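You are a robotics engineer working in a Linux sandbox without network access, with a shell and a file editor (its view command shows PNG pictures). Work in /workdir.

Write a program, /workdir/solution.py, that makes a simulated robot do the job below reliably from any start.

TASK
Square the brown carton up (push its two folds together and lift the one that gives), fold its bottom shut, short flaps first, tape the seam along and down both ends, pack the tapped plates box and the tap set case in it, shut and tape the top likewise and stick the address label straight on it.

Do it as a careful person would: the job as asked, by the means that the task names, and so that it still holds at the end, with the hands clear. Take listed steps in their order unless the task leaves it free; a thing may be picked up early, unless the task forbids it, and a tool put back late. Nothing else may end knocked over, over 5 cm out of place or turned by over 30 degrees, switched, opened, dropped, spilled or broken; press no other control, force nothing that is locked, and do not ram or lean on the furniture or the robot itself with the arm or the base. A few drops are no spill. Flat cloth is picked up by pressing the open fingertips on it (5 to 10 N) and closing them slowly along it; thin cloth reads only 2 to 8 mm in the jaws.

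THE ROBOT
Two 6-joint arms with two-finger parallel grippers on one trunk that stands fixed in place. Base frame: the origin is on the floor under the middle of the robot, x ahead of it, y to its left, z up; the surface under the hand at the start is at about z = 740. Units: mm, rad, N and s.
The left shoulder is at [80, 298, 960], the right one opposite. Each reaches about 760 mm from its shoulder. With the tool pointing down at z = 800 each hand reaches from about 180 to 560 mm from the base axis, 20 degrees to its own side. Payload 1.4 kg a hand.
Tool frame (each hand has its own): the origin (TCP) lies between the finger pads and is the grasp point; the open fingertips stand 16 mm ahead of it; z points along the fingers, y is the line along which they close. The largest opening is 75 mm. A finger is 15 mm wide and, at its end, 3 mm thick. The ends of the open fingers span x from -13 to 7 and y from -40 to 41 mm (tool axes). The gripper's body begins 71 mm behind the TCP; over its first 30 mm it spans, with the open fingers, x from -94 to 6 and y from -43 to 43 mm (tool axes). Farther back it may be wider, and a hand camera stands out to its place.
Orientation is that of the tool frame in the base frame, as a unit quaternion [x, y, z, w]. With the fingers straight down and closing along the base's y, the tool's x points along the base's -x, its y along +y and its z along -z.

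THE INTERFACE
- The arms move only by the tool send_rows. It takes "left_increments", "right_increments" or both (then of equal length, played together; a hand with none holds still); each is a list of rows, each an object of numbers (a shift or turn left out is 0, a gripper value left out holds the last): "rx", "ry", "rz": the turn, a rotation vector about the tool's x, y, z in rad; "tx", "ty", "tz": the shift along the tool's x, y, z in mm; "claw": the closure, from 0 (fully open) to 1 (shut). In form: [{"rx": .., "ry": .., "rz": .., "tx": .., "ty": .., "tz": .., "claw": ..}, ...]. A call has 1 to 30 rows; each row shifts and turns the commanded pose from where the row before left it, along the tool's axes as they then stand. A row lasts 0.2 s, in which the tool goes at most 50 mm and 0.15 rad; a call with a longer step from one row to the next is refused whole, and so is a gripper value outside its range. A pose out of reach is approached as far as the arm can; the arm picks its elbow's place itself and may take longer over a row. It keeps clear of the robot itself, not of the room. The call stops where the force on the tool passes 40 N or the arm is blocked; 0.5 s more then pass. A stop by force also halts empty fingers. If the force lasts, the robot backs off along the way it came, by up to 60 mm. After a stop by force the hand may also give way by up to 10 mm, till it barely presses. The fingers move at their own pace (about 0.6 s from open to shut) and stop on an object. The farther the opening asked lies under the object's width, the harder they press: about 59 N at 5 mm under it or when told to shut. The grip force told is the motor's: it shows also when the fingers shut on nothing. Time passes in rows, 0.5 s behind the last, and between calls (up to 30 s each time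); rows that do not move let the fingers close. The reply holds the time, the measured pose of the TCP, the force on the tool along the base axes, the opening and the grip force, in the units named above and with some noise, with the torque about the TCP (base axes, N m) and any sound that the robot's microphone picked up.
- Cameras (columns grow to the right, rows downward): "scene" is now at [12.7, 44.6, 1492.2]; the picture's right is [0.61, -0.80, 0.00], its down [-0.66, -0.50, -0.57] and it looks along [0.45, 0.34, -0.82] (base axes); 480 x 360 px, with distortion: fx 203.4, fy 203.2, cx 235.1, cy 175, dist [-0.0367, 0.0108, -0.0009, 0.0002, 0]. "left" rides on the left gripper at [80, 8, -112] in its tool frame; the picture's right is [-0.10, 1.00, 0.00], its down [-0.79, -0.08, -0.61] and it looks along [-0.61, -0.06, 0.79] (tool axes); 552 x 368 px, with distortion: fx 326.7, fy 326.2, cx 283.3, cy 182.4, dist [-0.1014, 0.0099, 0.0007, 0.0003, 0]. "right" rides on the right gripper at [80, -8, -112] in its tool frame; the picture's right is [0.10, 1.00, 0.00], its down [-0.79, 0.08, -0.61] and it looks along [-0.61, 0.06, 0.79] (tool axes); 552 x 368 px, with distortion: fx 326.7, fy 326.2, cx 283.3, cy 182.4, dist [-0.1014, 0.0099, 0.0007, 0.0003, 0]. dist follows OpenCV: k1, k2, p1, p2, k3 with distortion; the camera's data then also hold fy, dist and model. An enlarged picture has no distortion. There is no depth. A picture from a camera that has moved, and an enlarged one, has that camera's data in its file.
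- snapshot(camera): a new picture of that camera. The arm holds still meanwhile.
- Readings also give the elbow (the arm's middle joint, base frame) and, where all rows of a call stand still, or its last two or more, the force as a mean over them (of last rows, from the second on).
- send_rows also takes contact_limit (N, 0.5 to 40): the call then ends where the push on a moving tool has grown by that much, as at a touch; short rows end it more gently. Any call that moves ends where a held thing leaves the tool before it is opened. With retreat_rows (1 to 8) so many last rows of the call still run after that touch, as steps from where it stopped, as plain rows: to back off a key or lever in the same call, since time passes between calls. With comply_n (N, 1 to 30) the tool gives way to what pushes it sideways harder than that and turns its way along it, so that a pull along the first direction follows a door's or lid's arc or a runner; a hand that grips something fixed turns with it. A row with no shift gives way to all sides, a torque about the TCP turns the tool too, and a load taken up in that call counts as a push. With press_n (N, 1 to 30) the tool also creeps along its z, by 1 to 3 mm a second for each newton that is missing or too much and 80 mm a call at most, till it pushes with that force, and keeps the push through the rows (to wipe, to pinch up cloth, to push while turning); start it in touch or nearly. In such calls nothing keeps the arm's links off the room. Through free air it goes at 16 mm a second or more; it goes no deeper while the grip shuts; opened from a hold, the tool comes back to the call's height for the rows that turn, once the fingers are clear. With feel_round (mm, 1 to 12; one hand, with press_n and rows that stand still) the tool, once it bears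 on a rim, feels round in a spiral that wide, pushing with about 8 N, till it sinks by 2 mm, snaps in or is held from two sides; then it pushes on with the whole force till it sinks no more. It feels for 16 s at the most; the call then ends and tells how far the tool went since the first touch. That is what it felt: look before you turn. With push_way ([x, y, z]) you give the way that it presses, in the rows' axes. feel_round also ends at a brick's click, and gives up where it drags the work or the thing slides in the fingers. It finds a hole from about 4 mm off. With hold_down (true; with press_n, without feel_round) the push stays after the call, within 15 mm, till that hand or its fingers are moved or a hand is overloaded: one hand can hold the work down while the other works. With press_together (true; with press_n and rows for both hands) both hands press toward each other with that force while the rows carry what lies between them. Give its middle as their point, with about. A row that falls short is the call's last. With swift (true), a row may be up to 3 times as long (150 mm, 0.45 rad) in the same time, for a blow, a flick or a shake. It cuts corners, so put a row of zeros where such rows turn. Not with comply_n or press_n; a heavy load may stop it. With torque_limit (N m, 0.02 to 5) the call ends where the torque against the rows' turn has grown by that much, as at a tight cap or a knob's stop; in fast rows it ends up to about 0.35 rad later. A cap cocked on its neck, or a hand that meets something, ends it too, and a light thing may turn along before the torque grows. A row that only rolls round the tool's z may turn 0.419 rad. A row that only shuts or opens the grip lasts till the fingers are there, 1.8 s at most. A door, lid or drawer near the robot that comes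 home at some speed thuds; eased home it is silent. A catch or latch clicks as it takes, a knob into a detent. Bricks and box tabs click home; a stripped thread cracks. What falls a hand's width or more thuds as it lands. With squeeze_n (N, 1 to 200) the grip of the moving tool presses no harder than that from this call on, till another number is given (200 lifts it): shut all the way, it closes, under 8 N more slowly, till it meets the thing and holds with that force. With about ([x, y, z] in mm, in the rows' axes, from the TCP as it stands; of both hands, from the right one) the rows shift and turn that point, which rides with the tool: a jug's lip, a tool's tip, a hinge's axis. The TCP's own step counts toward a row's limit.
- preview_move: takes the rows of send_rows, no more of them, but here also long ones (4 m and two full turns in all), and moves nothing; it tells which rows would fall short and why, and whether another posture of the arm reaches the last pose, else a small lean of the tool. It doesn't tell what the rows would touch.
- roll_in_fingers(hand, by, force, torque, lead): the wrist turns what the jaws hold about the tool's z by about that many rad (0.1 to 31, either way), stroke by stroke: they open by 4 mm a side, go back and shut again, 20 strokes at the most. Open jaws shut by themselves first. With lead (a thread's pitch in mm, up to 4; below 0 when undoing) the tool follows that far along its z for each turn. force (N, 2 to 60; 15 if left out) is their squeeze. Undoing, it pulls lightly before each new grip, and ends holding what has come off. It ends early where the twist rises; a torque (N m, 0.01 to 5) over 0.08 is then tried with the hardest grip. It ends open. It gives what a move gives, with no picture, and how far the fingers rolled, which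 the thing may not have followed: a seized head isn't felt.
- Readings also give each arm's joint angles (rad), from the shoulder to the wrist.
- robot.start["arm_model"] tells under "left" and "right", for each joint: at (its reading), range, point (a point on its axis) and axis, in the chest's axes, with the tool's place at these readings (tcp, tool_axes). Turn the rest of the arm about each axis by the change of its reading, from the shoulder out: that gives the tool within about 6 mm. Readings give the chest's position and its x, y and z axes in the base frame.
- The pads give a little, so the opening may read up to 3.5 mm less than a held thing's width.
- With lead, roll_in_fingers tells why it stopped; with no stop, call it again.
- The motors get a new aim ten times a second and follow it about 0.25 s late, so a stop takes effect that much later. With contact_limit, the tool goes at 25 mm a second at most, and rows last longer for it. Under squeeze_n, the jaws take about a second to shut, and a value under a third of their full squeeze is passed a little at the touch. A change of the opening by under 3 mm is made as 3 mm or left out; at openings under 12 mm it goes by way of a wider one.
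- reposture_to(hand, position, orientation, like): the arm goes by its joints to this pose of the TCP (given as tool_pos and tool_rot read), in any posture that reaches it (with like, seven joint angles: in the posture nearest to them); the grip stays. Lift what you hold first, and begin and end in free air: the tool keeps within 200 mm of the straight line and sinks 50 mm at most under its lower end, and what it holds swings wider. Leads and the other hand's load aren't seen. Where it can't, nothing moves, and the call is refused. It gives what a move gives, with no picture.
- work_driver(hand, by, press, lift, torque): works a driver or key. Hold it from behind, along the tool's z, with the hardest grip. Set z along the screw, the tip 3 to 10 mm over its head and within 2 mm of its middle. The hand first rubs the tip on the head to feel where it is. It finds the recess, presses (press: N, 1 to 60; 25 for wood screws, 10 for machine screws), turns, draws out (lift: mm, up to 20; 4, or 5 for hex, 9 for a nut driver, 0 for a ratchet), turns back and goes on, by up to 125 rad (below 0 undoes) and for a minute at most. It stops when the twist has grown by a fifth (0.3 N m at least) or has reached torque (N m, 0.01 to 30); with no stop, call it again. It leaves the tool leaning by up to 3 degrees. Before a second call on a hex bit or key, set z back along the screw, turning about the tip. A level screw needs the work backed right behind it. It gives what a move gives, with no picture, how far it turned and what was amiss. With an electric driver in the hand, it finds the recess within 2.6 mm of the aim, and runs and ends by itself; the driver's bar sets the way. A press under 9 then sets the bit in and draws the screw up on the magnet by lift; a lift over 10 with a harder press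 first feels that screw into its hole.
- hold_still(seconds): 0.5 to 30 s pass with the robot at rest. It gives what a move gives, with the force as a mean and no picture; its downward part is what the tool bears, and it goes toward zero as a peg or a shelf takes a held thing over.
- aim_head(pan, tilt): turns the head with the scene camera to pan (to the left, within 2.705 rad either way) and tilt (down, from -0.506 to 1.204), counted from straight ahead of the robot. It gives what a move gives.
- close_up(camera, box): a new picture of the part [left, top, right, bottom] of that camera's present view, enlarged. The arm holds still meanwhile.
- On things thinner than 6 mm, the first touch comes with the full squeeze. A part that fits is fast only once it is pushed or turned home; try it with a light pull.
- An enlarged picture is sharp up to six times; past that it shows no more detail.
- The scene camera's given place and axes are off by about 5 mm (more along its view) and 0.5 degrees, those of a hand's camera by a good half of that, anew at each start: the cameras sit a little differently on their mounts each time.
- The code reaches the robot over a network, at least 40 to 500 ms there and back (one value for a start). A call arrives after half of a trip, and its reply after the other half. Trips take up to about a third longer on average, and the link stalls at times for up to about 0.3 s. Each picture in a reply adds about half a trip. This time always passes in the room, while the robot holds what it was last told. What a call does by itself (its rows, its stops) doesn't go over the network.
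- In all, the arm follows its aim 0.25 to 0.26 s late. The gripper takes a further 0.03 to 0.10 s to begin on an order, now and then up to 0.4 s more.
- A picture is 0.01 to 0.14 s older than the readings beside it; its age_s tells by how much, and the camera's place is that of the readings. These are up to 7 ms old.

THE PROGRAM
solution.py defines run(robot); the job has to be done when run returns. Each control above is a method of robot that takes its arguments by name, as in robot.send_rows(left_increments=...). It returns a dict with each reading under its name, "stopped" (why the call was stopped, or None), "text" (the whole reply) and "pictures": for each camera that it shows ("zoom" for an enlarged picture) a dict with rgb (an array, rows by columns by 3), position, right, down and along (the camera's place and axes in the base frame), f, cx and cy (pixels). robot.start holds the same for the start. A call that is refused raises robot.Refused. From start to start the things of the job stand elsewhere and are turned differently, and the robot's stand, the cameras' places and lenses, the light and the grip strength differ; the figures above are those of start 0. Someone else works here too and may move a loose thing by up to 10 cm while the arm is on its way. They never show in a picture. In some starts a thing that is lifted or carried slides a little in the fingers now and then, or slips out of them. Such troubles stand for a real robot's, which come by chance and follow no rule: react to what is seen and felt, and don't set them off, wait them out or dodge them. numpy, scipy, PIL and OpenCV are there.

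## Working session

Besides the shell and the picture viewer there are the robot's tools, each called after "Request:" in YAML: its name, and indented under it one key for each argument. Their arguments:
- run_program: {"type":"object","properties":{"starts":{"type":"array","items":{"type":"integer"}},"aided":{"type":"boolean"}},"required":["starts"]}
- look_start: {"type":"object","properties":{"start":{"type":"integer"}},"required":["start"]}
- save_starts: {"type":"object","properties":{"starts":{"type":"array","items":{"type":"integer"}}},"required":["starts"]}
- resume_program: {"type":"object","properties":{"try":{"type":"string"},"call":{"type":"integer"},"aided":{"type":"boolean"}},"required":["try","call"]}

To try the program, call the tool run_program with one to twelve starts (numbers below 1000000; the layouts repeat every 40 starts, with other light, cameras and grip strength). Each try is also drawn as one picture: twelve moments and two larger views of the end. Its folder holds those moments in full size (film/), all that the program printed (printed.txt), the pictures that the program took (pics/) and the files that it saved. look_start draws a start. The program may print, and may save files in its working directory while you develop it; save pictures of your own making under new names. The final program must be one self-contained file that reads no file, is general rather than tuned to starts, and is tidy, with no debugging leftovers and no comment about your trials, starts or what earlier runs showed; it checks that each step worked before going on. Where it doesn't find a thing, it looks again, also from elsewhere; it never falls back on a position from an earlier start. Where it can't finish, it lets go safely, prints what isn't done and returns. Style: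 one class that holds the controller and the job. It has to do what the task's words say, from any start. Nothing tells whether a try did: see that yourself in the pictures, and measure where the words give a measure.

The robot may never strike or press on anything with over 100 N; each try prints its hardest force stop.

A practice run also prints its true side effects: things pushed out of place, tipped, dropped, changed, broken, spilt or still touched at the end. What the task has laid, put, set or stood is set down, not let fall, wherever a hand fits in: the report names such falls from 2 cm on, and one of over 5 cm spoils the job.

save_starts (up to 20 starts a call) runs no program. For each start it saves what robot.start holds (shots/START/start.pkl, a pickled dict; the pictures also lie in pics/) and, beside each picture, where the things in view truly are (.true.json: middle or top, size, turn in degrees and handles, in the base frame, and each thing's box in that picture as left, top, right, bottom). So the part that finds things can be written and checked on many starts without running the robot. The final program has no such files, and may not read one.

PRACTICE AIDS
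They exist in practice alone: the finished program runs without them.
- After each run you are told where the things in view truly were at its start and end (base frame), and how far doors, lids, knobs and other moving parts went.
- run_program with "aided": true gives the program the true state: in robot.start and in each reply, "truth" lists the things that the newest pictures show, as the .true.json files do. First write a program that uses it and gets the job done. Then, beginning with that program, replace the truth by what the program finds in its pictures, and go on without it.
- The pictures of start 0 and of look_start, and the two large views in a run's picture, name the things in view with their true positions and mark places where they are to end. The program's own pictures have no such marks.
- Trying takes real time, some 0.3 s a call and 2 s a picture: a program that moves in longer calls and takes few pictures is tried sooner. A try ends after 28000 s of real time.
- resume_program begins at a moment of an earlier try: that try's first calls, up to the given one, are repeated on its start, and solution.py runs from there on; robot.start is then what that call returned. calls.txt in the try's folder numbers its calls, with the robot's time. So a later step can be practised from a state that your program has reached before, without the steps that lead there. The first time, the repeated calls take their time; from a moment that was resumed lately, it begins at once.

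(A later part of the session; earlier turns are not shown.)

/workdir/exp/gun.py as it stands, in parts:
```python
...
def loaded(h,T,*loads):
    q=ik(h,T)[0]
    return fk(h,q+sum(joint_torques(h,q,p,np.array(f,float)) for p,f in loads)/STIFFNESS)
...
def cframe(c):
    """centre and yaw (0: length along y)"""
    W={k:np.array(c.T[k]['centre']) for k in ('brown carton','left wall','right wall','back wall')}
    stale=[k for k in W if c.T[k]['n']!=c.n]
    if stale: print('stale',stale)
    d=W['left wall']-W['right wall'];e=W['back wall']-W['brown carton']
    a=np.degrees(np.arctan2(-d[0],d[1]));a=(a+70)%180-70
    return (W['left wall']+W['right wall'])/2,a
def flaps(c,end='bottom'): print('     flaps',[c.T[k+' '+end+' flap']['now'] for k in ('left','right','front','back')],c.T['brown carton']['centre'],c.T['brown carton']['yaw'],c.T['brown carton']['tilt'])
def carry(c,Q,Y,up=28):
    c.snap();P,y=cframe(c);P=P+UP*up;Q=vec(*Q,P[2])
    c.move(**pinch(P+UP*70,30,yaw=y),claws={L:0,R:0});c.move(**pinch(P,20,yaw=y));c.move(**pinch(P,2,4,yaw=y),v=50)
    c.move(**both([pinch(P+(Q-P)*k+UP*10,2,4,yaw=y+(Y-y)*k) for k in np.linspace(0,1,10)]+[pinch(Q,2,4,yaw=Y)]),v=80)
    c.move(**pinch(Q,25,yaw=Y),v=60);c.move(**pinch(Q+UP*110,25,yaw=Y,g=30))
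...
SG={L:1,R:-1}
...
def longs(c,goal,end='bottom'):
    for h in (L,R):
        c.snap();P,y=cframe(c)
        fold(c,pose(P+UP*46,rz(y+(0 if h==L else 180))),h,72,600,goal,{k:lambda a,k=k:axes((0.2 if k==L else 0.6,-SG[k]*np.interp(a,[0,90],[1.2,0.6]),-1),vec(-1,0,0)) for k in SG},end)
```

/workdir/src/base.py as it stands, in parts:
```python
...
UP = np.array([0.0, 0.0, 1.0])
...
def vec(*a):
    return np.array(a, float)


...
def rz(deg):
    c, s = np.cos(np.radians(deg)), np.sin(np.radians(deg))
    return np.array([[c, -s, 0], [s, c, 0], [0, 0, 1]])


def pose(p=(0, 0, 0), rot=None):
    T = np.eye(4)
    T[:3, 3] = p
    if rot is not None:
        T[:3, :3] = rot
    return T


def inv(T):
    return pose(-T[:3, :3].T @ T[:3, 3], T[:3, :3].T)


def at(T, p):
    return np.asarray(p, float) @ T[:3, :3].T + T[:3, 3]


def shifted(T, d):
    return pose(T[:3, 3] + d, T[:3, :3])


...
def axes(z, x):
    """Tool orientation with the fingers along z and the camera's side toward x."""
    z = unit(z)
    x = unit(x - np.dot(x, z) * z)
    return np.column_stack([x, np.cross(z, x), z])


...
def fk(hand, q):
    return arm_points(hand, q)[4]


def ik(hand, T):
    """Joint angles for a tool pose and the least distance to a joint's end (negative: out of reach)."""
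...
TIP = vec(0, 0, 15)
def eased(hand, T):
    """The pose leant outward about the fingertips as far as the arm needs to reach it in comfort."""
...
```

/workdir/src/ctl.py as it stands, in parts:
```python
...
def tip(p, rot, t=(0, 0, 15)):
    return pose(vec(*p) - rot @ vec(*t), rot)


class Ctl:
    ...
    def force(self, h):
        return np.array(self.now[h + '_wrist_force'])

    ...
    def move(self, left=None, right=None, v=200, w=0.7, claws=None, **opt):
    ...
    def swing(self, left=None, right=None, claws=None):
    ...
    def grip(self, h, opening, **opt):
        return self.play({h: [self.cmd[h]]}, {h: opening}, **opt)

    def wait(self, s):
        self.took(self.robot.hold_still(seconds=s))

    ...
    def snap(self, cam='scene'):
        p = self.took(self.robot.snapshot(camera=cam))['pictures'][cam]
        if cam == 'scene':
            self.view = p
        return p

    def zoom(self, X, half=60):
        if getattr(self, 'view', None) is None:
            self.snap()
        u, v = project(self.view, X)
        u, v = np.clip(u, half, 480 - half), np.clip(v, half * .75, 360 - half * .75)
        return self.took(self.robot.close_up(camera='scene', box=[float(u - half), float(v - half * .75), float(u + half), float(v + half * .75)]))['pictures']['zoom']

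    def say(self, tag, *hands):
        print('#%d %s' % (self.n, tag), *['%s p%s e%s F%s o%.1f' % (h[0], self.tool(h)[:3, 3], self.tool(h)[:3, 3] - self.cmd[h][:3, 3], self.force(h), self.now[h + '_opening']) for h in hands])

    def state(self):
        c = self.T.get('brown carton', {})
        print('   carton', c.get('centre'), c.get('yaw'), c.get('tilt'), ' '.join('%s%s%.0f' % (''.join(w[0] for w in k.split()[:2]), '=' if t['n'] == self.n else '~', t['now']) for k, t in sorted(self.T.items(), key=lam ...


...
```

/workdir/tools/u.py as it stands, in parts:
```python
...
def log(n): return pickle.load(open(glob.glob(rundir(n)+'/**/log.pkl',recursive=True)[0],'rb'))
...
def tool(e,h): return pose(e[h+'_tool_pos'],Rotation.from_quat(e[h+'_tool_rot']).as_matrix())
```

Request:
resume_program:
  try: "014_start19"
  call: 56
  aided: true

```text
start 19: the program ran to its end; ended at 224 s after 44 calls; force stops 0; side effects: none; picture: runs/021_start19/film.png
truly, at the start (base frame, mm): brown carton middle [412.0, -10.0, 742.0], turned -90.0 degrees; tapped plates box middle [283.0, 189.0, 762.0], turned 40.0 degrees; brown carton inside top [372.0, -10.0, 813.0], turned -90.0 degrees; tap set case middle [418.0, 320.0, 754.0], turned 0.0 degrees; address label middle [572.0, 240.0, 815.0], turned -90.0 degrees; brown carton front bottom flap middle [331.0, -10.0, 742.0], turned to 0.0 degrees (shut 90.0, open 0.0); brown carton back bottom flap middle [331.0, -150.0, 751.0], turned to 0.0 degrees (shut 90.0, open 0.0); brown carton left bottom flap middle [335.0, 20.0, 748.0], turned to 0.0 degrees (shut 90.0, open 0.0); brown carton left wall middle [412.0, 20.0, 748.0], turned to 2.0 degrees (shut 90.0, open 0.0); brown carton back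 wall middle [412.0, -150.0, 751.0], turned to 178.0 degrees (shut 90.0, open 0.0); brown carton left top flap middle [489.0, 20.0, 748.0], turned to 0.0 degrees (shut 90.0, open 0.0); brown carton front top flap middle [493.0, -10.0, 742.0], turned to 0.0 degrees (shut 90.0, open 0.0); brown carton back top flap middle [493.0, -150.0, 751.0], turned to 0.0 degrees (shut 90.0, open 0.0); label feeder middle [598.0, 240.0, 777.0], turned -90.0 degrees; red tape gun middle [451.0, -376.0, 769.0], turned 10.0 degrees; thick washer middle [103.0, 501.0, 774.0], turned 0.0 degrees
truly, at the end (base frame, mm): brown carton middle [398.0, 32.0, 856.0], turned -15.0 degrees; tapped plates box middle [283.0, 189.0, 762.0], turned 40.0 degrees; brown carton inside top [417.0, 101.0, 896.0], turned -15.0 degrees; tap set case middle [418.0, 320.0, 754.0], turned 0.0 degrees; address label middle [572.0, 240.0, 815.0], turned -90.0 degrees; brown carton back bottom flap middle [489.0, 141.0, 938.0], turned to 0.9 degrees (shut 90.0, open 0.0); brown carton front bottom flap middle [398.0, 34.0, 938.0], turned to 3.6 degrees (shut 90.0, open 0.0); brown carton right bottom flap middle [542.0, 58.0, 934.0], turned to -1.2 degrees (shut 90.0, open 0.0); brown carton back wall middle [489.0, 142.0, 856.0], turned to 115.2 degrees (shut 90.0, open 0.0); brown carton left bottom flap middle [345.0, 115.0, 934.0], turned to -0.9 degrees (shut 90.0, open 0.0); brown carton right wall middle [542.0, 59.0, 856.0], turned to 64.8 degrees (shut 90.0, open 0.0); brown carton left wall middle [346.0, 114.0, 856.0], turned to 64.8 degrees (shut 90.0, open 0.0); brown carton front top flap middle [398.0, 31.0, 775.0], turned to -0.5 degrees (shut 90.0, open 0.0); brown carton back top flap middle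 [489.0, 141.0, 775.0], turned to 1.4 degrees (shut 90.0, open 0.0); brown carton right top flap middle [542.0, 59.0, 779.0], turned to -0.6 degrees (shut 90.0, open 0.0); brown carton left top flap middle [345.0, 115.0, 779.0], turned to -1.3 degrees (shut 90.0, open 0.0)
truly, parts that move: brown carton front bottom flap turns from 90 (shut) to 0 (open) degrees: 0 at the start, -6.8 to 11.9 on the way, 3.6 at the end; brown carton back bottom flap turns from 90 (shut) to 0 (open) degrees: 0 at the start, -0.1 to 13.1 on the way, 0.9 at the end; brown carton left bottom flap turns from 90 (shut) to 0 (open) degrees: 0 at the start, -1 to 11.7 on the way, -0.9 at the end; brown carton left wall turns from 90 (shut) to 0 (open) degrees: 2 at the start, 2 to 94.3 on the way, 64.8 at the end; brown carton back wall turns from 90 (shut) to 0 (open) degrees: 178 at the start, 85.7 to 178 on the way, 115.2 at the end; brown carton left top flap turns from 90 (shut) to 0 (open) degrees: 0 at the start, -1.4 to 1.3 on the way, -1.3 at the end; brown carton front top flap turns from 90 (shut) to 0 (open) degrees: 0 at the start, -2.5 to 12.4 on the way, -0.5 at the end; brown carton back top flap turns from 90 (shut) to 0 (open) degrees: 0 at the start, -3.4 to 4.7 on the way, 1.4 at the end
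3  19.6 907.4] e[-0.5 -0.  -3.4] F[-0.5  0.  -0.5] o0.0
     flaps [1.1, 1.4, -0.0, 1.4] [351.0, -90.0, 856.0] -26.0 90
#14 45 r p[ 388.5 -119.9  950.5] e[0.  0.1 0.1] F[ 3.3 -0.9  0.8] o0.0 l p[296.2  21.2 904.9] e[ 0.7 -1.6 -0.4] F[-0.1  0.   0.8] o0.0
     flaps [1.1, 1.4, 0.9, 1.4] [356.0, -84.0, 856.0] -24.0 90
#15 70 r p[ 383.5 -115.1  926.5] e[-0.4 -0.1  0.4] F[-1.  -0.8 -0.1] o0.0 l p[292.9  26.6 896.4] e[ 1.  -1.2 -0.5] F[ 0.4 -0.2  0.2] o0.0
     flaps [1.1, 1.4, 1.4, 1.4] [360.0, -79.0, 856.0] -22.0 90
#16 120 r p[ 389.4 -121.6  884.5] e[ 0.1  0.1 -0.2] F[-0.3 -0.7 -0.5] o0.0 l p[289.9  29.6 890.6] e[ 0.7 -1.9 -0.6] F[-0.4  0.   0. ] o0.0
     flaps [1.1, 1.4, 1.5, 1.4] [372.0, -58.0, 856.0] -14.0 90
     flaps [1.1, 1.4, 1.5, 1.4] [372.0, -58.0, 856.0] -14.0 90
#29 20 l p[491.2 144.2 969.6] e[ 8.3 10.2 -2. ] F[ 2.6 10.   7.3] o0.0 r p[458.6   0.6 892.6] e[ -5.4 -13.  -18.8] F[ -2.  -11.    0.3] o0.0
     flaps [1.4, 1.2, 2.0, 7.1] [469.0, 18.0, 850.0] -12.0 71
#30 45 l p[497.1 126.8 961.9] e[17.2  7.1 12.4] F[ 3.7 14.7 17.3] o0.0 r p[457.2  -9.  885.3] e[ -6.6 -18.6 -21.5] F[ -5.2 -12.3  -1.1] o0.0
     flaps [1.4, 1.2, 2.0, 12.7] [466.0, 7.0, 845.0] -12.0 72
#31 70 l p[518.4 115.3 951. ] e[38. -2. 28.] F[ 2.5 13.3 26.5] o0.0 r p[457.6 -10.6 882.8] e[ -5.6 -13.9 -17. ] F[-3.3 -8.5  0.8] o0.0
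     flaps [1.4, -0.7, 2.0, 13.1] [466.0, 6.0, 845.0] -12.0 72
#32 95 l p[485.7 124.5 900.1] e[ 2.8  2.8 -1.1] F[-1.   1.7 -0.1] o0.0 r p[460.5  -4.6 889.1] e[-2.1 -3.5 -5.9] F[ 0.3 -0.9 -1.4] o0.0
     flaps [0.8, -1.3, 2.0, 0.5] [430.0, 4.0, 856.0] 8.0 89
     flaps [0.8, -1.2, 3.1, 0.8] [425.0, -5.0, 856.0] -11.0 90
#38 20 r p[443.4   2.7 971.7] e[-1.6  0.1 -0.6] F[-1.9 -2.   0.6] o0.0 l p[468.7 126.7 902.8] e[ 2.   1.9 -4.6] F[ 1.2  1.9 -1.3] o0.0
     flaps [-0.5, -1.2, 4.5, 0.8] [387.0, 7.0, 878.0] -10.0 102
#39 45 r p[441.9  15.8 947. ] e[-2.2 -0.9  0.7] F[ 0.2 -1.1 -0.3] o0.0 l p[470.6 128.9 903.3] e[ 1.1 -0.1 -0.7] F[ 0.3  1.  -0.8] o0.0
     flaps [-1.0, -1.2, 4.0, 0.8] [373.0, 27.0, 876.0] -11.0 103
#40 70 r p[440.7  18.9 920.6] e[-0.8  0.9  4.6] F[-2.  -1.6  2.2] o0.0 l p[473.5 133.9 898.1] e[-0.2 -1.7 -0.8] F[0.3 0.1 0. ] o0.0
     flaps [-1.0, -1.2, 3.7, 0.8] [374.0, 38.0, 856.0] -9.0 90
#41 95 r p[439.3  13.1 893.4] e[-0.8  0.1  0.9] F[ 0.1 -0.6  0.3] o0.0 l p[477.2 139.  896.3] e[ 0.5 -1.4  0.8] F[0.4 1.2 0.1] o0.0
     flaps [-1.0, -1.2, 3.6, 0.8] [377.0, 35.0, 856.0] -13.0 90
     flaps [-0.9, -1.2, 3.6, 0.9] [398.0, 32.0, 856.0] -15.0 90
```

```bash
cd /workdir && head -20 runs/021*/printed.txt
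```

```text
#4 20 l p[368.   76.8 965.9] e[ 1.3  0.1 -1.3] F[ 0.   0.5 -0.7] o0.0 r p[ 378.1 -120.4  897.1] e[-0.1 -1.6 -1.7] F[-0.5 -0.7 -0.3] o0.0
     flaps [2.0, 0.0, 0.1, 0.0] [276.0, -10.0, 856.0] -63.0 90
#5 45 l p[367.   58.7 948.4] e[ 1.4  1.3 -0.8] F[-0.3  1.3 -0.1] o0.0 r p[ 378.8 -121.1  895.9] e[-0.6 -0.1 -0.8] F[ 0.5  0.2 -0.2] o0.0
     flaps [1.7, 0.0, 0.1, -0.0] [282.0, -15.0, 856.0] -58.0 90
#6 70 l p[365.7  51.5 922.3] e[ 1.5  0.5 -1.7] F[-1.8  1.2 -0.2] o0.0 r p[ 380.7 -124.9  893.2] e[-0.7 -0.3 -0.2] F[ 0.3 -0.5  0.4] o0.0
     flaps [1.9, 0.0, 0.1, -0.1] [282.0, -24.0, 856.0] -54.0 90
#7 120 l p[364.5  42.9 901.2] e[  1.7 -17.8  19.2] F[-7.4  9.8 33.7] o0.0 r p[ 382.4 -127.3  890.3] e[-0.3 -0.2 -0.9] F[-0.2 -0.5  0.2] o0.0
     flaps [11.6, 0.0, -6.7, 1.3] [284.0, -28.0, 856.0] -52.0 90
     flaps [1.1, 0.0, -1.2, 1.5] [290.0, -80.0, 856.0] -54.0 90
#13 20 r p[ 401.6 -133.3  968.7] e[0.7 1.  0.6] F[ 1.6 -0.9  0.7] o0.0 l p[297.3  19.6 907.4] e[-0.5 -0.  -3.4] F[-0.5  0.  -0.5] o0.0
     flaps [1.1, 1.4, -0.0, 1.4] [351.0, -90.0, 856.0] -26.0 90
#14 45 r p[ 388.5 -119.9  950.5] e[0.  0.1 0.1] F[ 3.3 -0.9  0.8] o0.0 l p[296.2  21.2 904.9] e[ 0.7 -1.6 -0.4] F[-0.1  0.   0.8] o0.0
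     flaps [1.1, 1.4, 0.9, 1.4] [356.0, -84.0, 856.0] -24.0 90
#15 70 r p[ 383.5 -115.1  926.5] e[-0.4 -0.1  0.4] F[-1.  -0.8 -0.1] o0.0 l p[292.9  26.6 896.4] e[ 1.  -1.2 -0.5] F[ 0.4 -0.2  0.2] o0.0
     flaps [1.1, 1.4, 1.4, 1.4] [360.0, -79.0, 856.0] -22.0 90
#16 120 r p[ 389.4 -121.6  884.5] e[ 0.1  0.1 -0.2] F[-0.3 -0.7 -0.5] o0.0 l p[289.9  29.6 890.6] e[ 0.7 -1.9 -0.6] F[-0.4  0.   0. ] o0.0
     flaps [1.1, 1.4, 1.5, 1.4] [372.0, -58.0, 856.0] -14.0 90
     flaps [1.1, 1.4, 1.5, 1.4] [372.0, -58.0, 856.0] -14.0 90
#29 20 l p[491.2 144.2 969.6] e[ 8.3 10.2 -2. ] F[ 2.6 10.   7.3] o0.0 r p[458.6   0.6 892.6] e[ -5.4 -13.  -18.8] F[ -2.  -11.    0.3] o0.0
     flaps [1.4, 1.2, 2.0, 7.1] [469.0, 18.0, 850.0] -12.0 71
```

```bash
cd /workdir
cat > exp/e10.py <<'EOF'
def experiment(c):
    carry(c,(410,-20),52);longs(c,95);c.zoom(vec(410,-20,880),70)
EOF
./mk -r 15 -1 exp/gun.py exp/e10.py
```

```text
resume 015_start19 74
```

Request:
resume_program:
  try: "015_start19"
  call: 74
  aided: true

```text
start 19: the program ran to its end; ended at 221 s after 26 calls; force stops 0; side effects: none; picture: runs/022_start19/film.png
truly, at the start (base frame, mm): brown carton middle [412.0, -10.0, 742.0], turned -90.0 degrees; tapped plates box middle [283.0, 189.0, 762.0], turned 40.0 degrees; brown carton inside top [372.0, -10.0, 813.0], turned -90.0 degrees; tap set case middle [418.0, 320.0, 754.0], turned 0.0 degrees; address label middle [572.0, 240.0, 815.0], turned -90.0 degrees; brown carton front bottom flap middle [331.0, -10.0, 742.0], turned to 0.0 degrees (shut 90.0, open 0.0); brown carton back bottom flap middle [331.0, -150.0, 751.0], turned to 0.0 degrees (shut 90.0, open 0.0); brown carton left bottom flap middle [335.0, 20.0, 748.0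], turned to 0.0 degrees (shut 90.0, open 0.0); brown carton left wall middle [412.0, 20.0, 748.0], turned to 2.0 degrees (shut 90.0, open 0.0); brown carton back wall middle [412.0, -150.0, 751.0], turned to 178.0 degrees (shut 90.0, open 0.0); brown carton left top flap middle [489.0, 20.0, 748.0], turned to 0.0 degrees (shut 90.0, open 0.0); brown carton front top flap middle [493.0, -10.0, 742.0], turned to 0.0 degrees (shut 90.0, open 0.0); brown carton back top flap middle [493.0, -150.0, 751.0], turned to 0.0 degrees (shut 90.0, open 0.0); label feeder middle [598.0, 240.0, 777.0], turned -90.0 degrees; red tape gun middle [451.0, -376.0, 769.0], turned 10.0 degrees; thick washer middle [103.0, 501.0, 774.0], turned 0.0 degrees
truly, at the end (base frame, mm): brown carton middle [404.0, -79.0, 856.0], turned -21.0 degrees; tapped plates box middle [283.0, 189.0, 762.0], turned 40.0 degrees; brown carton inside top [430.0, -13.0, 896.0], turned -21.0 degrees; tap set case middle [418.0, 320.0, 754.0], turned 0.0 degrees; address label middle [572.0, 240.0, 815.0], turned -90.0 degrees; brown carton back bottom flap middle [456.0, 55.0, 938.0], turned to -1.3 degrees (shut 90.0, open 0.0); brown carton front bottom flap middle [404.0, -79.0, 938.0], turned to 1.0 degrees (shut 90.0, open 0.0); brown carton left bottom flap middle [368.0, 12.0, 902.0], turned to 83.0 degrees (shut 90.0, open 0.0); brown carton right bottom flap middle [493.0, -37.0, 908.0], turned to 74.4 degrees (shut 90.0, open 0.0); brown carton back wall middle [456.0, 55.0, 856.0], turned to 90.0 degrees (shut 90.0, open 0.0); brown carton left wall middle [335.0, 25.0, 856.0], turned to 90.0 degrees (shut 90.0, open 0.0); brown carton right wall middle [525.0, -50.0, 856.0], turned to 90.0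 degrees (shut 90.0, open 0.0); brown carton back top flap middle [455.0, 51.0, 775.0], turned to 6.0 degrees (shut 90.0, open 0.0); brown carton front top flap middle [405.0, -76.0, 775.0], turned to 6.3 degrees (shut 90.0, open 0.0); brown carton left top flap middle [335.0, 25.0, 779.0], turned to -1.0 degrees (shut 90.0, open 0.0); brown carton right top flap middle [524.0, -49.0, 779.0], turned to 1.0 degrees (shut 90.0, open 0.0)
truly, parts that move: brown carton front bottom flap turns from 90 (shut) to 0 (open) degrees: 0 at the start, -1.4 to 6.7 on the way, 1 at the end; brown carton back bottom flap turns from 90 (shut) to 0 (open) degrees: 0 at the start, -1.4 to 6.8 on the way, -1.3 at the end; brown carton left bottom flap turns from 90 (shut) to 0 (open) degrees: 0 at the start, 0 to 84 on the way, 83 at the end; brown carton left wall turns from 90 (shut) to 0 (open) degrees: 2 at the start, 2 to 90.9 on the way, 90 at the end; brown carton back wall turns from 90 (shut) to 0 (open) degrees: 178 at the start, 89.1 to 178 on the way, 90 at the end; brown carton left top flap turns from 90 (shut) to 0 (open) degrees: 0 at the start, -1.3 to 0 on the way, -1 at the end; brown carton front top flap turns from 90 (shut) to 0 (open) degrees: 0 at the start, 0 to 19.3 on the way, 6.3 at the end; brown carton back top flap turns from 90 (shut) to 0 (open) degrees: 0 at the start, 0 to 6 on the way, 6 at the end
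#11 20 l p[442.   33.9 967.4] e[20.4  6.2 -1.4] F[ 6.5 10.1  5.5] o0.0 r p[360.6 -91.  888.8] e[-17.1 -11.  -22.2] F[-4.  -9.   0.3] o0.0
     flaps [83.7, 75.2, 5.3, 3.6] [372.0, -71.0, 849.0] -28.0 70
#12 45 l p[438.9  28.  952.3] e[27.2 10.5  5.6] F[ 5.4 16.1 15.1] o0.0 r p[358.4 -95.8 884.5] e[-14.9 -13.8 -21.9] F[ -5.9 -11.3  -0.2] o0.0
     flaps [83.7, 75.1, 4.2, 1.6] [369.0, -78.0, 846.0] -28.0 72
#13 70 l p[454.4  26.  925.2] e[41.5 10.   4.3] F[7.9 9.8 6.6] o0.0 r p[351.4 -92.6 886.2] e[-14.8  -7.4 -13.3] F[-5.9 -8.7  2.4] o0.0
     flaps [83.7, 75.1, 1.9, 2.7] [360.0, -78.0, 852.0] -41.0 87
#14 95 l p[455.1  19.9 918.1] e[34.7  1.4 17.9] F[ 3.4 14.5 21.6] o0.0 r p[347.1 -94.  883.8] e[-14.   -6.5 -11.2] F[-4.7 -5.3  0.6] o0.0
     flaps [83.6, 75.0, 1.5, 6.8] [356.0, -81.0, 852.0] -41.0 88
     flaps [83.6, 75.1, 1.5, 3.6] [341.0, -93.0, 936.0] -30.0 90
  #18  ['heard: thud']
#20 20 r p[ 352.5  -83.4 1051.4] e[-2.6  1.  -0.3] F[-0.2 -0.7 -0.5] o0.0 l p[398.   31.8 984. ] e[ 1.   0.  -0.9] F[-2.   1.5 -0.1] o0.0
     flaps [83.0, 74.4, 1.1, 1.4] [403.0, -82.0, 856.0] -22.0 90
#21 45 r p[ 356.7  -70.2 1028.1] e[-2.5  0.2 -0.1] F[-0.1  0.   0.3] o0.0 l p[401.5  33.5 981.7] e[-0.4 -1.4 -0.2] F[ 0.7 -0.6  0.1] o0.0
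     flaps [83.0, 74.4, 1.1, 1.4] [403.0, -82.0, 856.0] -22.0 90
#22 70 r p[353.3 -67.6 998.9] e[-1.7 -0.2  0.3] F[-1.3  0.4 -0.4] o0.0 l p[409.3  38.8 978. ] e[-0.3 -1.1  0.5] F[-0.9  0.7 -0.3] o0.0
     flaps [83.0, 74.4, 1.1, 1.4] [403.0, -82.0, 856.0] -22.0 90
#23 95 r p[355.9 -58.8 989.5] e[ 6.5 11.8 15.1] F[-2.6 -1.   9.9] o0.0 l p[414.5  41.5 976.9] e[-0.5 -2.2  2.4] F[-0.8  0.6  1.1] o0.0
     flaps [83.0, 74.4, 6.7, 1.1] [403.0, -80.0, 856.0] -22.0 90
     flaps [83.0, 74.4, 1.0, -1.3] [404.0, -79.0, 856.0] -21.0 90
```

View /workdir/runs/021_start19/film.png

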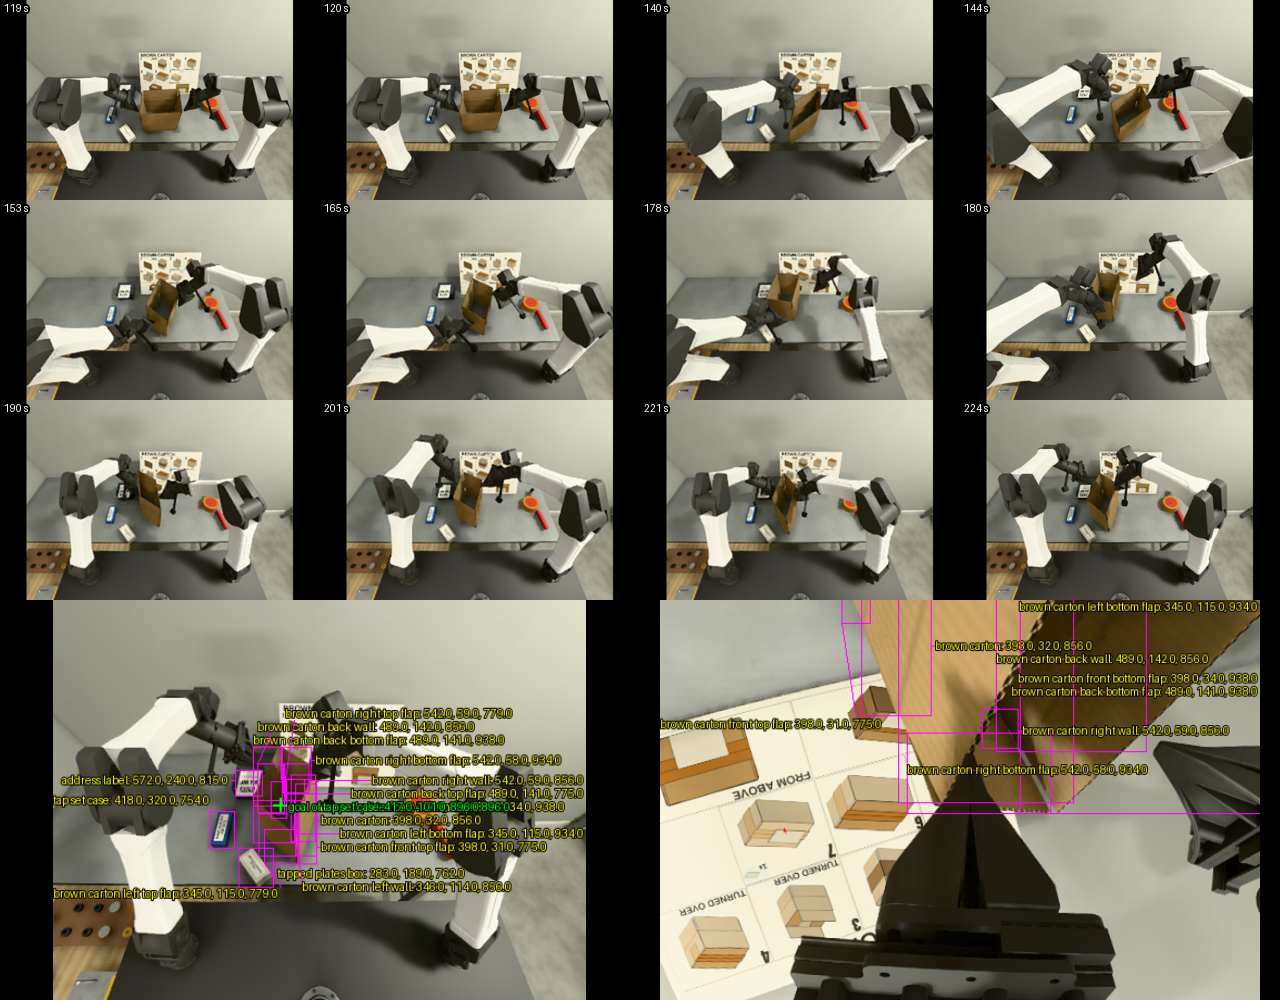

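```bash
cd /workdir && python3 - <<'EOF'
exec(open('tools/u.py').read())
for e in log(21)[:6]:
    T={t['name']:t for t in e.get('truth') or []}
    print(e['n'],[ (at(tool(e,h),TIP),e[h+'_wrist_force']) for h in (L,R)],[(k[13:],T[k]['centre'],T[k].get('now',T[k].get('yaw'))) for k in ('brown carton','brown carton left wall','brown carton right wall') if k in T])
EOF
```

```text
0 [(array([373.6, 116.2, 885.3]), [-0.7, -0.3, -0.8]), (array([ 373.1, -144.4,  886.4]), [0.5, -0.3, 0.9])] [('', [308.0, -10.0, 856.0], -87.0), ('left wall', [374.0, 91.0, 856.0], 85.8), ('right wall', [386.0, -113.0, 856.0], 85.9)]Traceback (most recent call last):
  File "<stdin>", line 4, in <module>
  File "<string>", line 30, in tool
KeyError: 'left_tool_pos'
```

```bash
cd /workdir && cat >> exp/gun.py <<'EOF'
def flap_pose(h,C,half,a,r,o,tilt,lean,F=0,off=0):
    """C +x toward this hand's flap. inner finger's outer tip on the flap at radius r; tilt outward; lean along the hinge (away from robot)"""
    A=np.radians(a);X=C[:3,0];Y=C[:3,1]*np.sign(C[:3,1]@vec(1,-SG[h]*0.5,0))
    n=-X*np.cos(A)-UP*np.sin(A)
    p=at(C,(half-r*np.sin(A),0,r*np.cos(A)))-n*2+Y*off
    z=-X*np.sin(np.radians(tilt))-UP*np.cos(np.radians(tilt))
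    rot=axes(z*np.cos(np.radians(lean))+Y*np.sin(np.radians(lean)),-Y)
    s=np.sign(rot[:,1]@-X)
    return loaded(h,tip(p,rot,(0,s*(o/2+2),15)),(p,n*F))
def hold_pose(h,C,half,z,lean,F=0,off=0):
    X=C[:3,0];Y=C[:3,1]*np.sign(C[:3,1]@vec(1,-SG[h]*0.5,0));p=at(C,(half,0,z))+Y*off
    return loaded(h,tip(p,axes(-UP*np.cos(np.radians(lean))+Y*np.sin(np.radians(lean)),-Y)),(p,-X*F))
EOF
cat > exp/e10.py <<'EOF'
def experiment(c):
    c.snap();P,y=cframe(c);C={h:pose(P+UP*42,rz(y+90*SG[h])) for h in SG}
    c.move(left=[hold_pose(L,C[L],160,90,24),hold_pose(L,C[L],102,90,24)],right=flap_pose(R,C[R],102,-25,55,0,35,24))
    c.move(left=[c.cmd[L]]*3+[hold_pose(L,C[L],102,25,24)],right=flap_pose(R,C[R],102,-20,55,60,35,24),claws={L:60,R:60});c.grip(L,0);c.say('held',L);c.state()
    a0=-20
    def fp(a): return flap_pose(R,C[R],102,a,np.interp(a,[40,90],[55,45]),np.interp(a,[110,160],[60,22]),np.interp(a,[40,130],[35,0]),24,np.interp(a,[0,15,50,90],[0,6,6,4]))
    for a in (5,10,15,20,30,45,60,75,90,110,130,140,150,160):
        c.move(right=[fp(b) for b in np.linspace(a0,a,1+abs(a-a0)//5)[1:]],claws={R:np.interp(a,[110,160],[60,22])},v=100);a0=a
        o=c.now['right_opening'];t=at(inv(C[R])@c.tool(R),(0,o/2+2,15))-vec(102,0,0);F=-C[R][:3,:3].T@c.force(R)
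        print(a,'flap',c.T['right bottom flap']['now'],c.T['left bottom flap']['now'],c.T['left wall']['now'],'tip',t,'F',F,'FL',c.force(L),o)
    c.zoom(P+UP*50,70);c.wait(8)
    c.move(right=[fp(b) for b in range(150,60,-10)],claws={R:60},v=60);c.state()
EOF
./mk -r 14 -1 exp/gun.py exp/e10.py
```

```text
resume 014_start19 56
```

Request:
resume_program:
  try: "014_start19"
  call: 56
  aided: true

```text
start 19: the program ran to its end; ended at 156 s after 21 calls; force stops 0; side effects: carton left bottom is still touched; picture: runs/023_start19/film.png
truly, at the start (base frame, mm): brown carton middle [412.0, -10.0, 742.0], turned -90.0 degrees; tapped plates box middle [283.0, 189.0, 762.0], turned 40.0 degrees; brown carton inside top [372.0, -10.0, 813.0], turned -90.0 degrees; tap set case middle [418.0, 320.0, 754.0], turned 0.0 degrees; address label middle [572.0, 240.0, 815.0], turned -90.0 degrees; brown carton front bottom flap middle [331.0, -10.0, 742.0], turned to 0.0 degrees (shut 90.0, open 0.0); brown carton back bottom flap middle [331.0, -150.0, 751.0], turned to 0.0 degrees (shut 90.0, open 0.0); brown carton left bottom flap middle [335.0, 20.0, 748.0], turned to 0.0 degrees (shut 90.0, open 0.0); brown carton left wall middle [412.0, 20.0, 748.0], turned to 2.0 degrees (shut 90.0, open 0.0); brown carton back wall middle [412.0, -150.0, 751.0], turned to 178.0 degrees (shut 90.0, open 0.0); brown carton left top flap middle [489.0, 20.0, 748.0], turned to 0.0 degrees (shut 90.0, open 0.0); brown carton front top flap middle [493.0, -10.0, 742.0], turned to 0.0 degrees (shut 90.0, open 0.0); brown carton back top flap middle [493.0, -150.0, 751.0], turned to 0.0 degrees (shut 90.0, open 0.0); label feeder middle [598.0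, 240.0, 777.0], turned -90.0 degrees; red tape gun middle [451.0, -376.0, 769.0], turned 10.0 degrees; thick washer middle [103.0, 501.0, 774.0], turned 0.0 degrees
truly, at the end (base frame, mm): brown carton middle [313.0, -19.0, 856.0], turned -84.0 degrees; tapped plates box middle [283.0, 189.0, 762.0], turned 40.0 degrees; brown carton inside top [384.0, -12.0, 896.0], turned -84.0 degrees; tap set case middle [418.0, 320.0, 754.0], turned 0.0 degrees; address label middle [572.0, 240.0, 815.0], turned -90.0 degrees; brown carton left bottom flap middle [374.0, 86.0, 934.0], turned to 1.4 degrees (shut 90.0, open 0.0); brown carton right bottom flap middle [392.0, -81.0, 892.0], turned to 100.4 degrees (shut 90.0, open 0.0); brown carton right wall middle [395.0, -116.0, 856.0], turned to 87.8 degrees (shut 90.0, open 0.0); brown carton left wall middle [374.0, 87.0, 856.0], turned to 87.8 degrees (shut 90.0, open 0.0); brown carton front bottom flap middle [313.0, -19.0, 938.0], turned to 0.2 degrees (shut 90.0, open 0.0); brown carton right top flap middle [395.0, -116.0, 779.0], turned to -0.0 degrees (shut 90.0, open 0.0); brown carton back bottom flap middle [456.0, -10.0, 938.0], turned to -0.9 degrees (shut 90.0, open 0.0); brown carton back wall middle [456.0, -10.0, 856.0], turned to 92.2 degrees (shut 90.0, open 0.0); brown carton left top flap middle [374.0, 86.0, 779.0], turned to 1.3 degrees (shut 90.0, open 0.0); brown carton front top flap middle [313.0, -19.0, 775.0], turned to 0.6 degrees (shut 90.0, open 0.0); brown carton back top flap middle [456.0, -10.0, 775.0], turned to 0.1 degrees (shut 90.0, open 0.0)
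truly, parts that move: brown carton front bottom flap turns from 90 (shut) to 0 (open) degrees: 0 at the start, 0 to 0.2 on the way, 0.2 at the end; brown carton back bottom flap turns from 90 (shut) to 0 (open) degrees: 0 at the start, -0.9 to 0 on the way, -0.9 at the end; brown carton left bottom flap turns from 90 (shut) to 0 (open) degrees: 0 at the start, 0 to 4.9 on the way, 1.4 at the end; brown carton left wall turns from 90 (shut) to 0 (open) degrees: 2 at the start, 2 to 87.8 on the way, 87.8 at the end; brown carton back wall turns from 90 (shut) to 0 (open) degrees: 178 at the start, 92.2 to 178 on the way, 92.2 at the end; brown carton left top flap turns from 90 (shut) to 0 (open) degrees: 0 at the start, 0 to 1.3 on the way, 1.3 at the end; brown carton front top flap turns from 90 (shut) to 0 (open) degrees: 0 at the start, 0 to 0.6 on the way, 0.6 at the end; brown carton back top flap turns from 90 (shut) to 0 (open) degrees: 0 at the start, 0 to 0.1 on the way, 0.1 at the end
#4 held l p[366.4  87.8 936.5] e[-1.5 -2.7 -0.2] F[ 0.6 -0.2  1. ] o2.5
   carton [313.0, -12.0, 856.0] -84.0 90 bb=0 fb=0 lb=3 rb=0 bt=0 ft=1 lt=1 rt=-0 bw=92 lw=88 rw=88
5 flap 2.8 3.1 87.5 tip [-4.  -1.8 55.9] F [-1.1 -0.2  0.4] FL [1.  0.3 0.6] 60.1
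10 flap 7.0 3.7 87.2 tip [-10.2  -1.2  56.2] F [-2.3 -0.1  0.7] FL [1.  1.  1.1] 60.0
15 flap 9.9 4.5 87.2 tip [-16.6  -2.3  55.9] F [-2.8 -1.2  0. ] FL [-0.1  1.8  0.2] 60.0
20 flap 13.1 4.8 87.1 tip [-21.4  -2.3  54.5] F [-4.2  0.3 -1.8] FL [0.5 2.  0.8] 60.0
30 flap 23.1 4.9 87.0 tip [-30.   -2.4  51.8] F [-4.3  0.9 -4.1] FL [0.5 1.6 0. ] 60.0
45 flap 40.9 4.9 87.0 tip [-42.7  -2.1  43.6] F [-1.8  0.6 -4.5] FL [0.5 1.4 2.5] 60.3
60 flap 58.0 4.9 87.0 tip [-50.4  -1.9  32. ] F [ 0.7 -1.3 -5.1] FL [0.1 0.9 1.9] 60.4
75 flap 74.6 4.9 87.0 tip [-54.6  -1.   19.3] F [ 0.3  1.7 -5.1] FL [0.9 0.9 3.1] 60.4
90 flap 92.8 4.6 87.2 tip [-54.7  -0.7   5.9] F [ 1.6  0.4 -3.4] FL [0.4 0.9 2.7] 60.4
110 flap 119.4 3.3 87.4 tip [-45.6  -1.5 -13.3] F [ 1.9  0.3 -4. ] FL [0.  0.4 0.5] 60.4
130 flap 143.5 2.1 87.3 tip [-31.3  -2.3 -28.9] F [ 0.4  0.4 -3.5] FL [ 1.2 -1.8  0.7] 44.5
140 flap 151.2 1.8 87.4 tip [-25.5  -2.2 -34.7] F [ 1.6  0.4 -2.6] FL [-0.5 -0.5 -0.1] 37.6
150 flap 158.5 1.1 87.5 tip [-17.8  -2.3 -39.4] F [ 1.7  0.2 -2.2] FL [-0.3  0.1 -0.6] 29.7
160 flap 165.8 0.8 87.7 tip [-11.6  -2.5 -43.5] F [ 2.8 -1.7 -2.6] FL [ 0.4 -1.3 -0.1] 21.9
   carton [313.0, -19.0, 856.0] -84.0 90 bb=-1 fb=0 lb=1 rb=100 bt=0 ft=1 lt=1 rt=-0 bw=92 lw=88 rw=88
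```

```bash
cd /workdir
cat > exp/e11.py <<'EOF'
def experiment(c):
    P,y=vec(380,-11,856),3.4;C={h:pose(P+UP*42,rz(y+90*SG[h])) for h in SG}
    op=lambda a:np.interp(a,[110,160],[60,22])
    def fp(h,a,half=102,k=1,lean=24): return flap_pose(h,C[h],half,a,np.interp(a,[40,90],[55,45]),op(a),np.interp(a,[0,30,130],[0,25,0]),lean,k*np.interp(a,[0,15,50,90],[0,5,5,3]))
    c.grip(L,60)
    c.move(left=[hold_pose(L,C[L],102,95,24),hold_pose(L,C[L],150,95,24),fp(L,-12)])
    c.move(left=[fp(L,a) for a in range(-10,111,5)],v=100);c.state()
    for a in (130,140,150): c.move(left=fp(L,a),claws={L:op(a)},v=60)
    c.state();c.wait(8)
    c.move(**{h:[fp(h,b) for b in range(150,40,-10)]+[eased(h,shifted(fp(h,50),vec(0,SG[h]*50,10)))] for h in SG},claws={L:60,R:60},v=60);c.state()
    carry(c,(400,-20),50)
    c.snap();P,y=cframe(c);C={h:pose(P+UP*46,rz(y+(0 if h==L else 180))) for h in SG}
    lean={L:30,R:0}
    fl=lambda h,a:fp(h,a,72,1.45,lean[h])
    c.swing(left=hold_pose(L,C[L],72,105,35),right=shifted(fl(R,-20),UP*40),claws={L:60,R:60})
    c.move(left=hold_pose(L,C[L],72,25,30),right=fl(R,-15));c.grip(L,0)
    for a in (15,45,90):
        c.move(right=[fl(R,b) for b in range({15:-10,45:20,90:50}[a],a+1,5)],v=100);c.say(str(a),R);flaps(c)
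    c.grip(L,60)
    c.move(left=[hold_pose(L,C[L],72,95,35),hold_pose(L,C[L],120,95,35),fl(L,-12)])
    for a in (15,45,90):
        c.move(left=[fl(L,b) for b in range({15:-10,45:20,90:50}[a],a+1,5)],v=100);c.say(str(a),L);flaps(c)
    c.wait(8);c.zoom(P,70)
    c.move(**{h:[fl(h,b) for b in range(85,20,-10)] for h in SG});flaps(c)
EOF
./mk -r 23 20 exp/gun.py exp/e11.py
```

```text
resume 023_start19 76
```

Request:
resume_program:
  try: "023_start19"
  call: 76
  aided: true

```text
start 19: the program ran to its end; ended at 224 s after 30 calls; force stops 0; side effects: carton back bottom is still touched; picture: runs/024_start19/film.png
truly, at the start (base frame, mm): brown carton middle [412.0, -10.0, 742.0], turned -90.0 degrees; tapped plates box middle [283.0, 189.0, 762.0], turned 40.0 degrees; brown carton inside top [372.0, -10.0, 813.0], turned -90.0 degrees; tap set case middle [418.0, 320.0, 754.0], turned 0.0 degrees; address label middle [572.0, 240.0, 815.0], turned -90.0 degrees; brown carton front bottom flap middle [331.0, -10.0, 742.0], turned to 0.0 degrees (shut 90.0, open 0.0); brown carton back bottom flap middle [331.0, -150.0, 751.0], turned to 0.0 degrees (shut 90.0, open 0.0); brown carton left bottom flap middle [335.0, 20.0, 748.0], turned to 0.0 degrees (shut 90.0, open 0.0); brown carton left wall middle [412.0, 20.0, 748.0], turned to 2.0 degrees (shut 90.0, open 0.0); brown carton back wall middle [412.0, -150.0, 751.0], turned to 178.0 degrees (shut 90.0, open 0.0); brown carton left top flap middle [489.0, 20.0, 748.0], turned to 0.0 degrees (shut 90.0, open 0.0); brown carton front top flap middle [493.0, -10.0, 742.0], turned to 0.0 degrees (shut 90.0, open 0.0); brown carton back top flap middle [493.0, -150.0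, 751.0], turned to 0.0 degrees (shut 90.0, open 0.0); label feeder middle [598.0, 240.0, 777.0], turned -90.0 degrees; red tape gun middle [451.0, -376.0, 769.0], turned 10.0 degrees; thick washer middle [103.0, 501.0, 774.0], turned 0.0 degrees
truly, at the end (base frame, mm): brown carton middle [413.0, -9.0, 856.0], turned -39.0 degrees; tapped plates box middle [283.0, 189.0, 762.0], turned 40.0 degrees; brown carton inside top [458.0, 47.0, 896.0], turned -39.0 degrees; tap set case middle [418.0, 320.0, 754.0], turned 0.0 degrees; address label middle [572.0, 240.0, 815.0], turned -90.0 degrees; brown carton front bottom flap middle [414.0, -8.0, 938.0], turned to 1.5 degrees (shut 90.0, open 0.0); brown carton back bottom flap middle [482.0, 76.0, 909.0], turned to 78.3 degrees (shut 90.0, open 0.0); brown carton left bottom flap middle [406.0, 89.0, 890.0], turned to 103.6 degrees (shut 90.0, open 0.0); brown carton right bottom flap middle [510.0, 6.0, 892.0], turned to 100.7 degrees (shut 90.0, open 0.0); brown carton back wall middle [503.0, 103.0, 856.0], turned to 90.2 degrees (shut 90.0, open 0.0); brown carton left wall middle [379.0, 111.0, 856.0], turned to 89.8 degrees (shut 90.0, open 0.0); brown carton right wall middle [538.0, -16.0, 856.0], turned to 89.8 degrees (shut 90.0, open 0.0); brown carton front top flap middle [414.0, -8.0, 775.0], turned to 0.7 degrees (shut 90.0, open 0.0); brown carton left top flap middle [380.0, 111.0, 779.0], turned to 1.3 degrees (shut 90.0, open 0.0); brown carton back top flap middle [503.0, 103.0, 775.0], turned to 1.7 degrees (shut 90.0, open 0.0); brown carton right top flap middle [538.0, -16.0, 779.0], turned to -0.0 degrees (shut 90.0, open 0.0)
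truly, parts that move: brown carton front bottom flap turns from 90 (shut) to 0 (open) degrees: 0 at the start, -2.7 to 18 on the way, 1.5 at the end; brown carton back bottom flap turns from 90 (shut) to 0 (open) degrees: 0 at the start, -0.9 to 92.2 on the way, 78.3 at the end; brown carton left bottom flap turns from 90 (shut) to 0 (open) degrees: 0 at the start, 0 to 170.9 on the way, 103.6 at the end; brown carton left wall turns from 90 (shut) to 0 (open) degrees: 2 at the start, 2 to 91.1 on the way, 89.8 at the end; brown carton back wall turns from 90 (shut) to 0 (open) degrees: 178 at the start, 88.9 to 178 on the way, 90.2 at the end; brown carton left top flap turns from 90 (shut) to 0 (open) degrees: 0 at the start, 0 to 1.3 on the way, 1.3 at the end; brown carton front top flap turns from 90 (shut) to 0 (open) degrees: 0 at the start, -3.5 to 1.1 on the way, 0.7 at the end; brown carton back top flap turns from 90 (shut) to 0 (open) degrees: 0 at the start, 0 to 4.2 on the way, 1.7 at the end
   carton [320.0, -33.0, 856.0] -87.0 90 bb=-1 fb=-0 lb=125 rb=165 bt=2 ft=-0 lt=1 rt=-0 bw=93 lw=87 rw=87
   carton [318.0, -28.0, 857.0] -86.0 90 bb=-1 fb=-0 lb=171 rb=166 bt=1 ft=0 lt=1 rt=-0 bw=89 lw=91 rw=91
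   carton [315.0, -20.0, 856.0] -84.0 90 bb=-1 fb=-0 lb=104 rb=101 bt=1 ft=0 lt=1 rt=-0 bw=89 lw=91 rw=91
#20 15 r p[350.  -82.6 965.8] e[-12.7  -8.8  -4.1] F[-0.7 -1.9  0.2] o59.8
     flaps [103.5, 100.7, 7.2, 4.6] [368.0, -61.0, 857.0] -38.0 90
#21 45 r p[353.5 -73.9 942.8] e[-12.3  -5.3  -0.4] F[-4.6 -5.2  5.9] o59.8
     flaps [103.5, 100.7, 18.0, 5.3] [371.0, -56.0, 856.0] -39.0 90
#22 90 r p[347.5 -77.9 910.8] e[-12.   -7.1   2.8] F[-2.1 -4.3  6.1] o59.7
     flaps [103.5, 100.7, 14.6, 5.7] [373.0, -54.0, 856.0] -39.0 89
#25 15 l p[444.4  39.2 966.6] e[ 5.9 -6.1  6.2] F[-0.9  0.4  3.8] o60.0
     flaps [103.1, 100.2, 5.9, 61.5] [414.0, -7.0, 856.0] -39.0 90
#26 45 l p[435.4  32.8 939.7] e[ 7.8 -4.8  4.5] F[ 1.8 -0.9  4. ] o60.1
     flaps [103.1, 100.2, 5.9, 88.2] [413.0, -9.0, 856.0] -39.0 90
#27 90 l p[433.   30.5 920.9] e[ 0.  -8.8 17.2] F[-6.4  3.9 25. ] o59.4
     flaps [110.7, 122.7, -2.6, 92.1] [414.0, -8.0, 856.0] -39.0 90
     flaps [103.6, 100.8, 1.5, 78.4] [413.0, -9.0, 856.0] -39.0 90
```

```bash
cd /workdir && cat >> exp/gun.py <<'EOF'
CAP=vec(.02,.025,.025,.22,.22,.15)
def servo(c,goals,gain=1,**opt):
    out={}
    for h,g in goals.items():
        dq=np.clip(gain*(ik(h,c.cmd[h])[0]-ik(h,c.tool(h))[0]),-CAP,CAP)
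        out[h]=[fk(h,ik(h,T)[0]+dq) for T in (g if isinstance(g,list) else [g])]
    return c.move(**out,**opt)
def fold2(c,h,C,half,goal,lean,hold,end='bottom'):
    o=L if h==R else R
    fp=lambda a:flap_pose(h,C,half,a,np.interp(a,[40,90],[55,45]),60,np.interp(a,[0,30,130],[0,25,0]),lean)
    a=5
    for k in range(16):
        servo(c,{h:fp(a),o:hold},v=100)
        s=np.sign(c.tool(h)[:3,1]@-C[:3,0])
        t=at(inv(C),at(c.tool(h),(0,s*32,15))-(at(c.tool(o),TIP)-at(hold,TIP))*(1,1,0))
        now=np.degrees(np.arctan2(half-t[0],t[2]))+2
        print('   %.0f/%.0f r%.0f true %s'%(a,now,np.hypot(half-t[0],t[2]),[round(c.T[k+' '+end+' flap']['now']) for k in ('left','right','front','back')]),end='')
        if now>goal-4:break
        a=min(goal,max(a,now+22))
    print();return fp(goal)
EOF
cat > exp/e11.py <<'EOF'
def experiment(c):
    c.snap();P,y=cframe(c);C={h:pose(P+UP*46,rz(y+(0 if h==L else 180))) for h in SG}
    H=fold2(c,R,C[R],72,90,0,c.tool(L))
    c.move(left=c.tool(L));c.grip(L,60)
    c.move(left=[hold_pose(L,C[L],72,95,35),hold_pose(L,C[L],125,95,35),flap_pose(L,C[L],72,-15,55,60,0,30)]);flaps(c)
    H2=fold2(c,L,C[L],72,90,30,H);flaps(c);c.say('',L,R)
    c.wait(8);c.zoom(P,70)
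    c.move(**{h:[flap_pose(h,C[h],72,b,50,60,20,30*(h==L)) for b in range(85,20,-10)] for h in SG});flaps(c)
EOF
./mk -r 24 19 exp/gun.py exp/e11.py
```

```text
resume 024_start19 95
```

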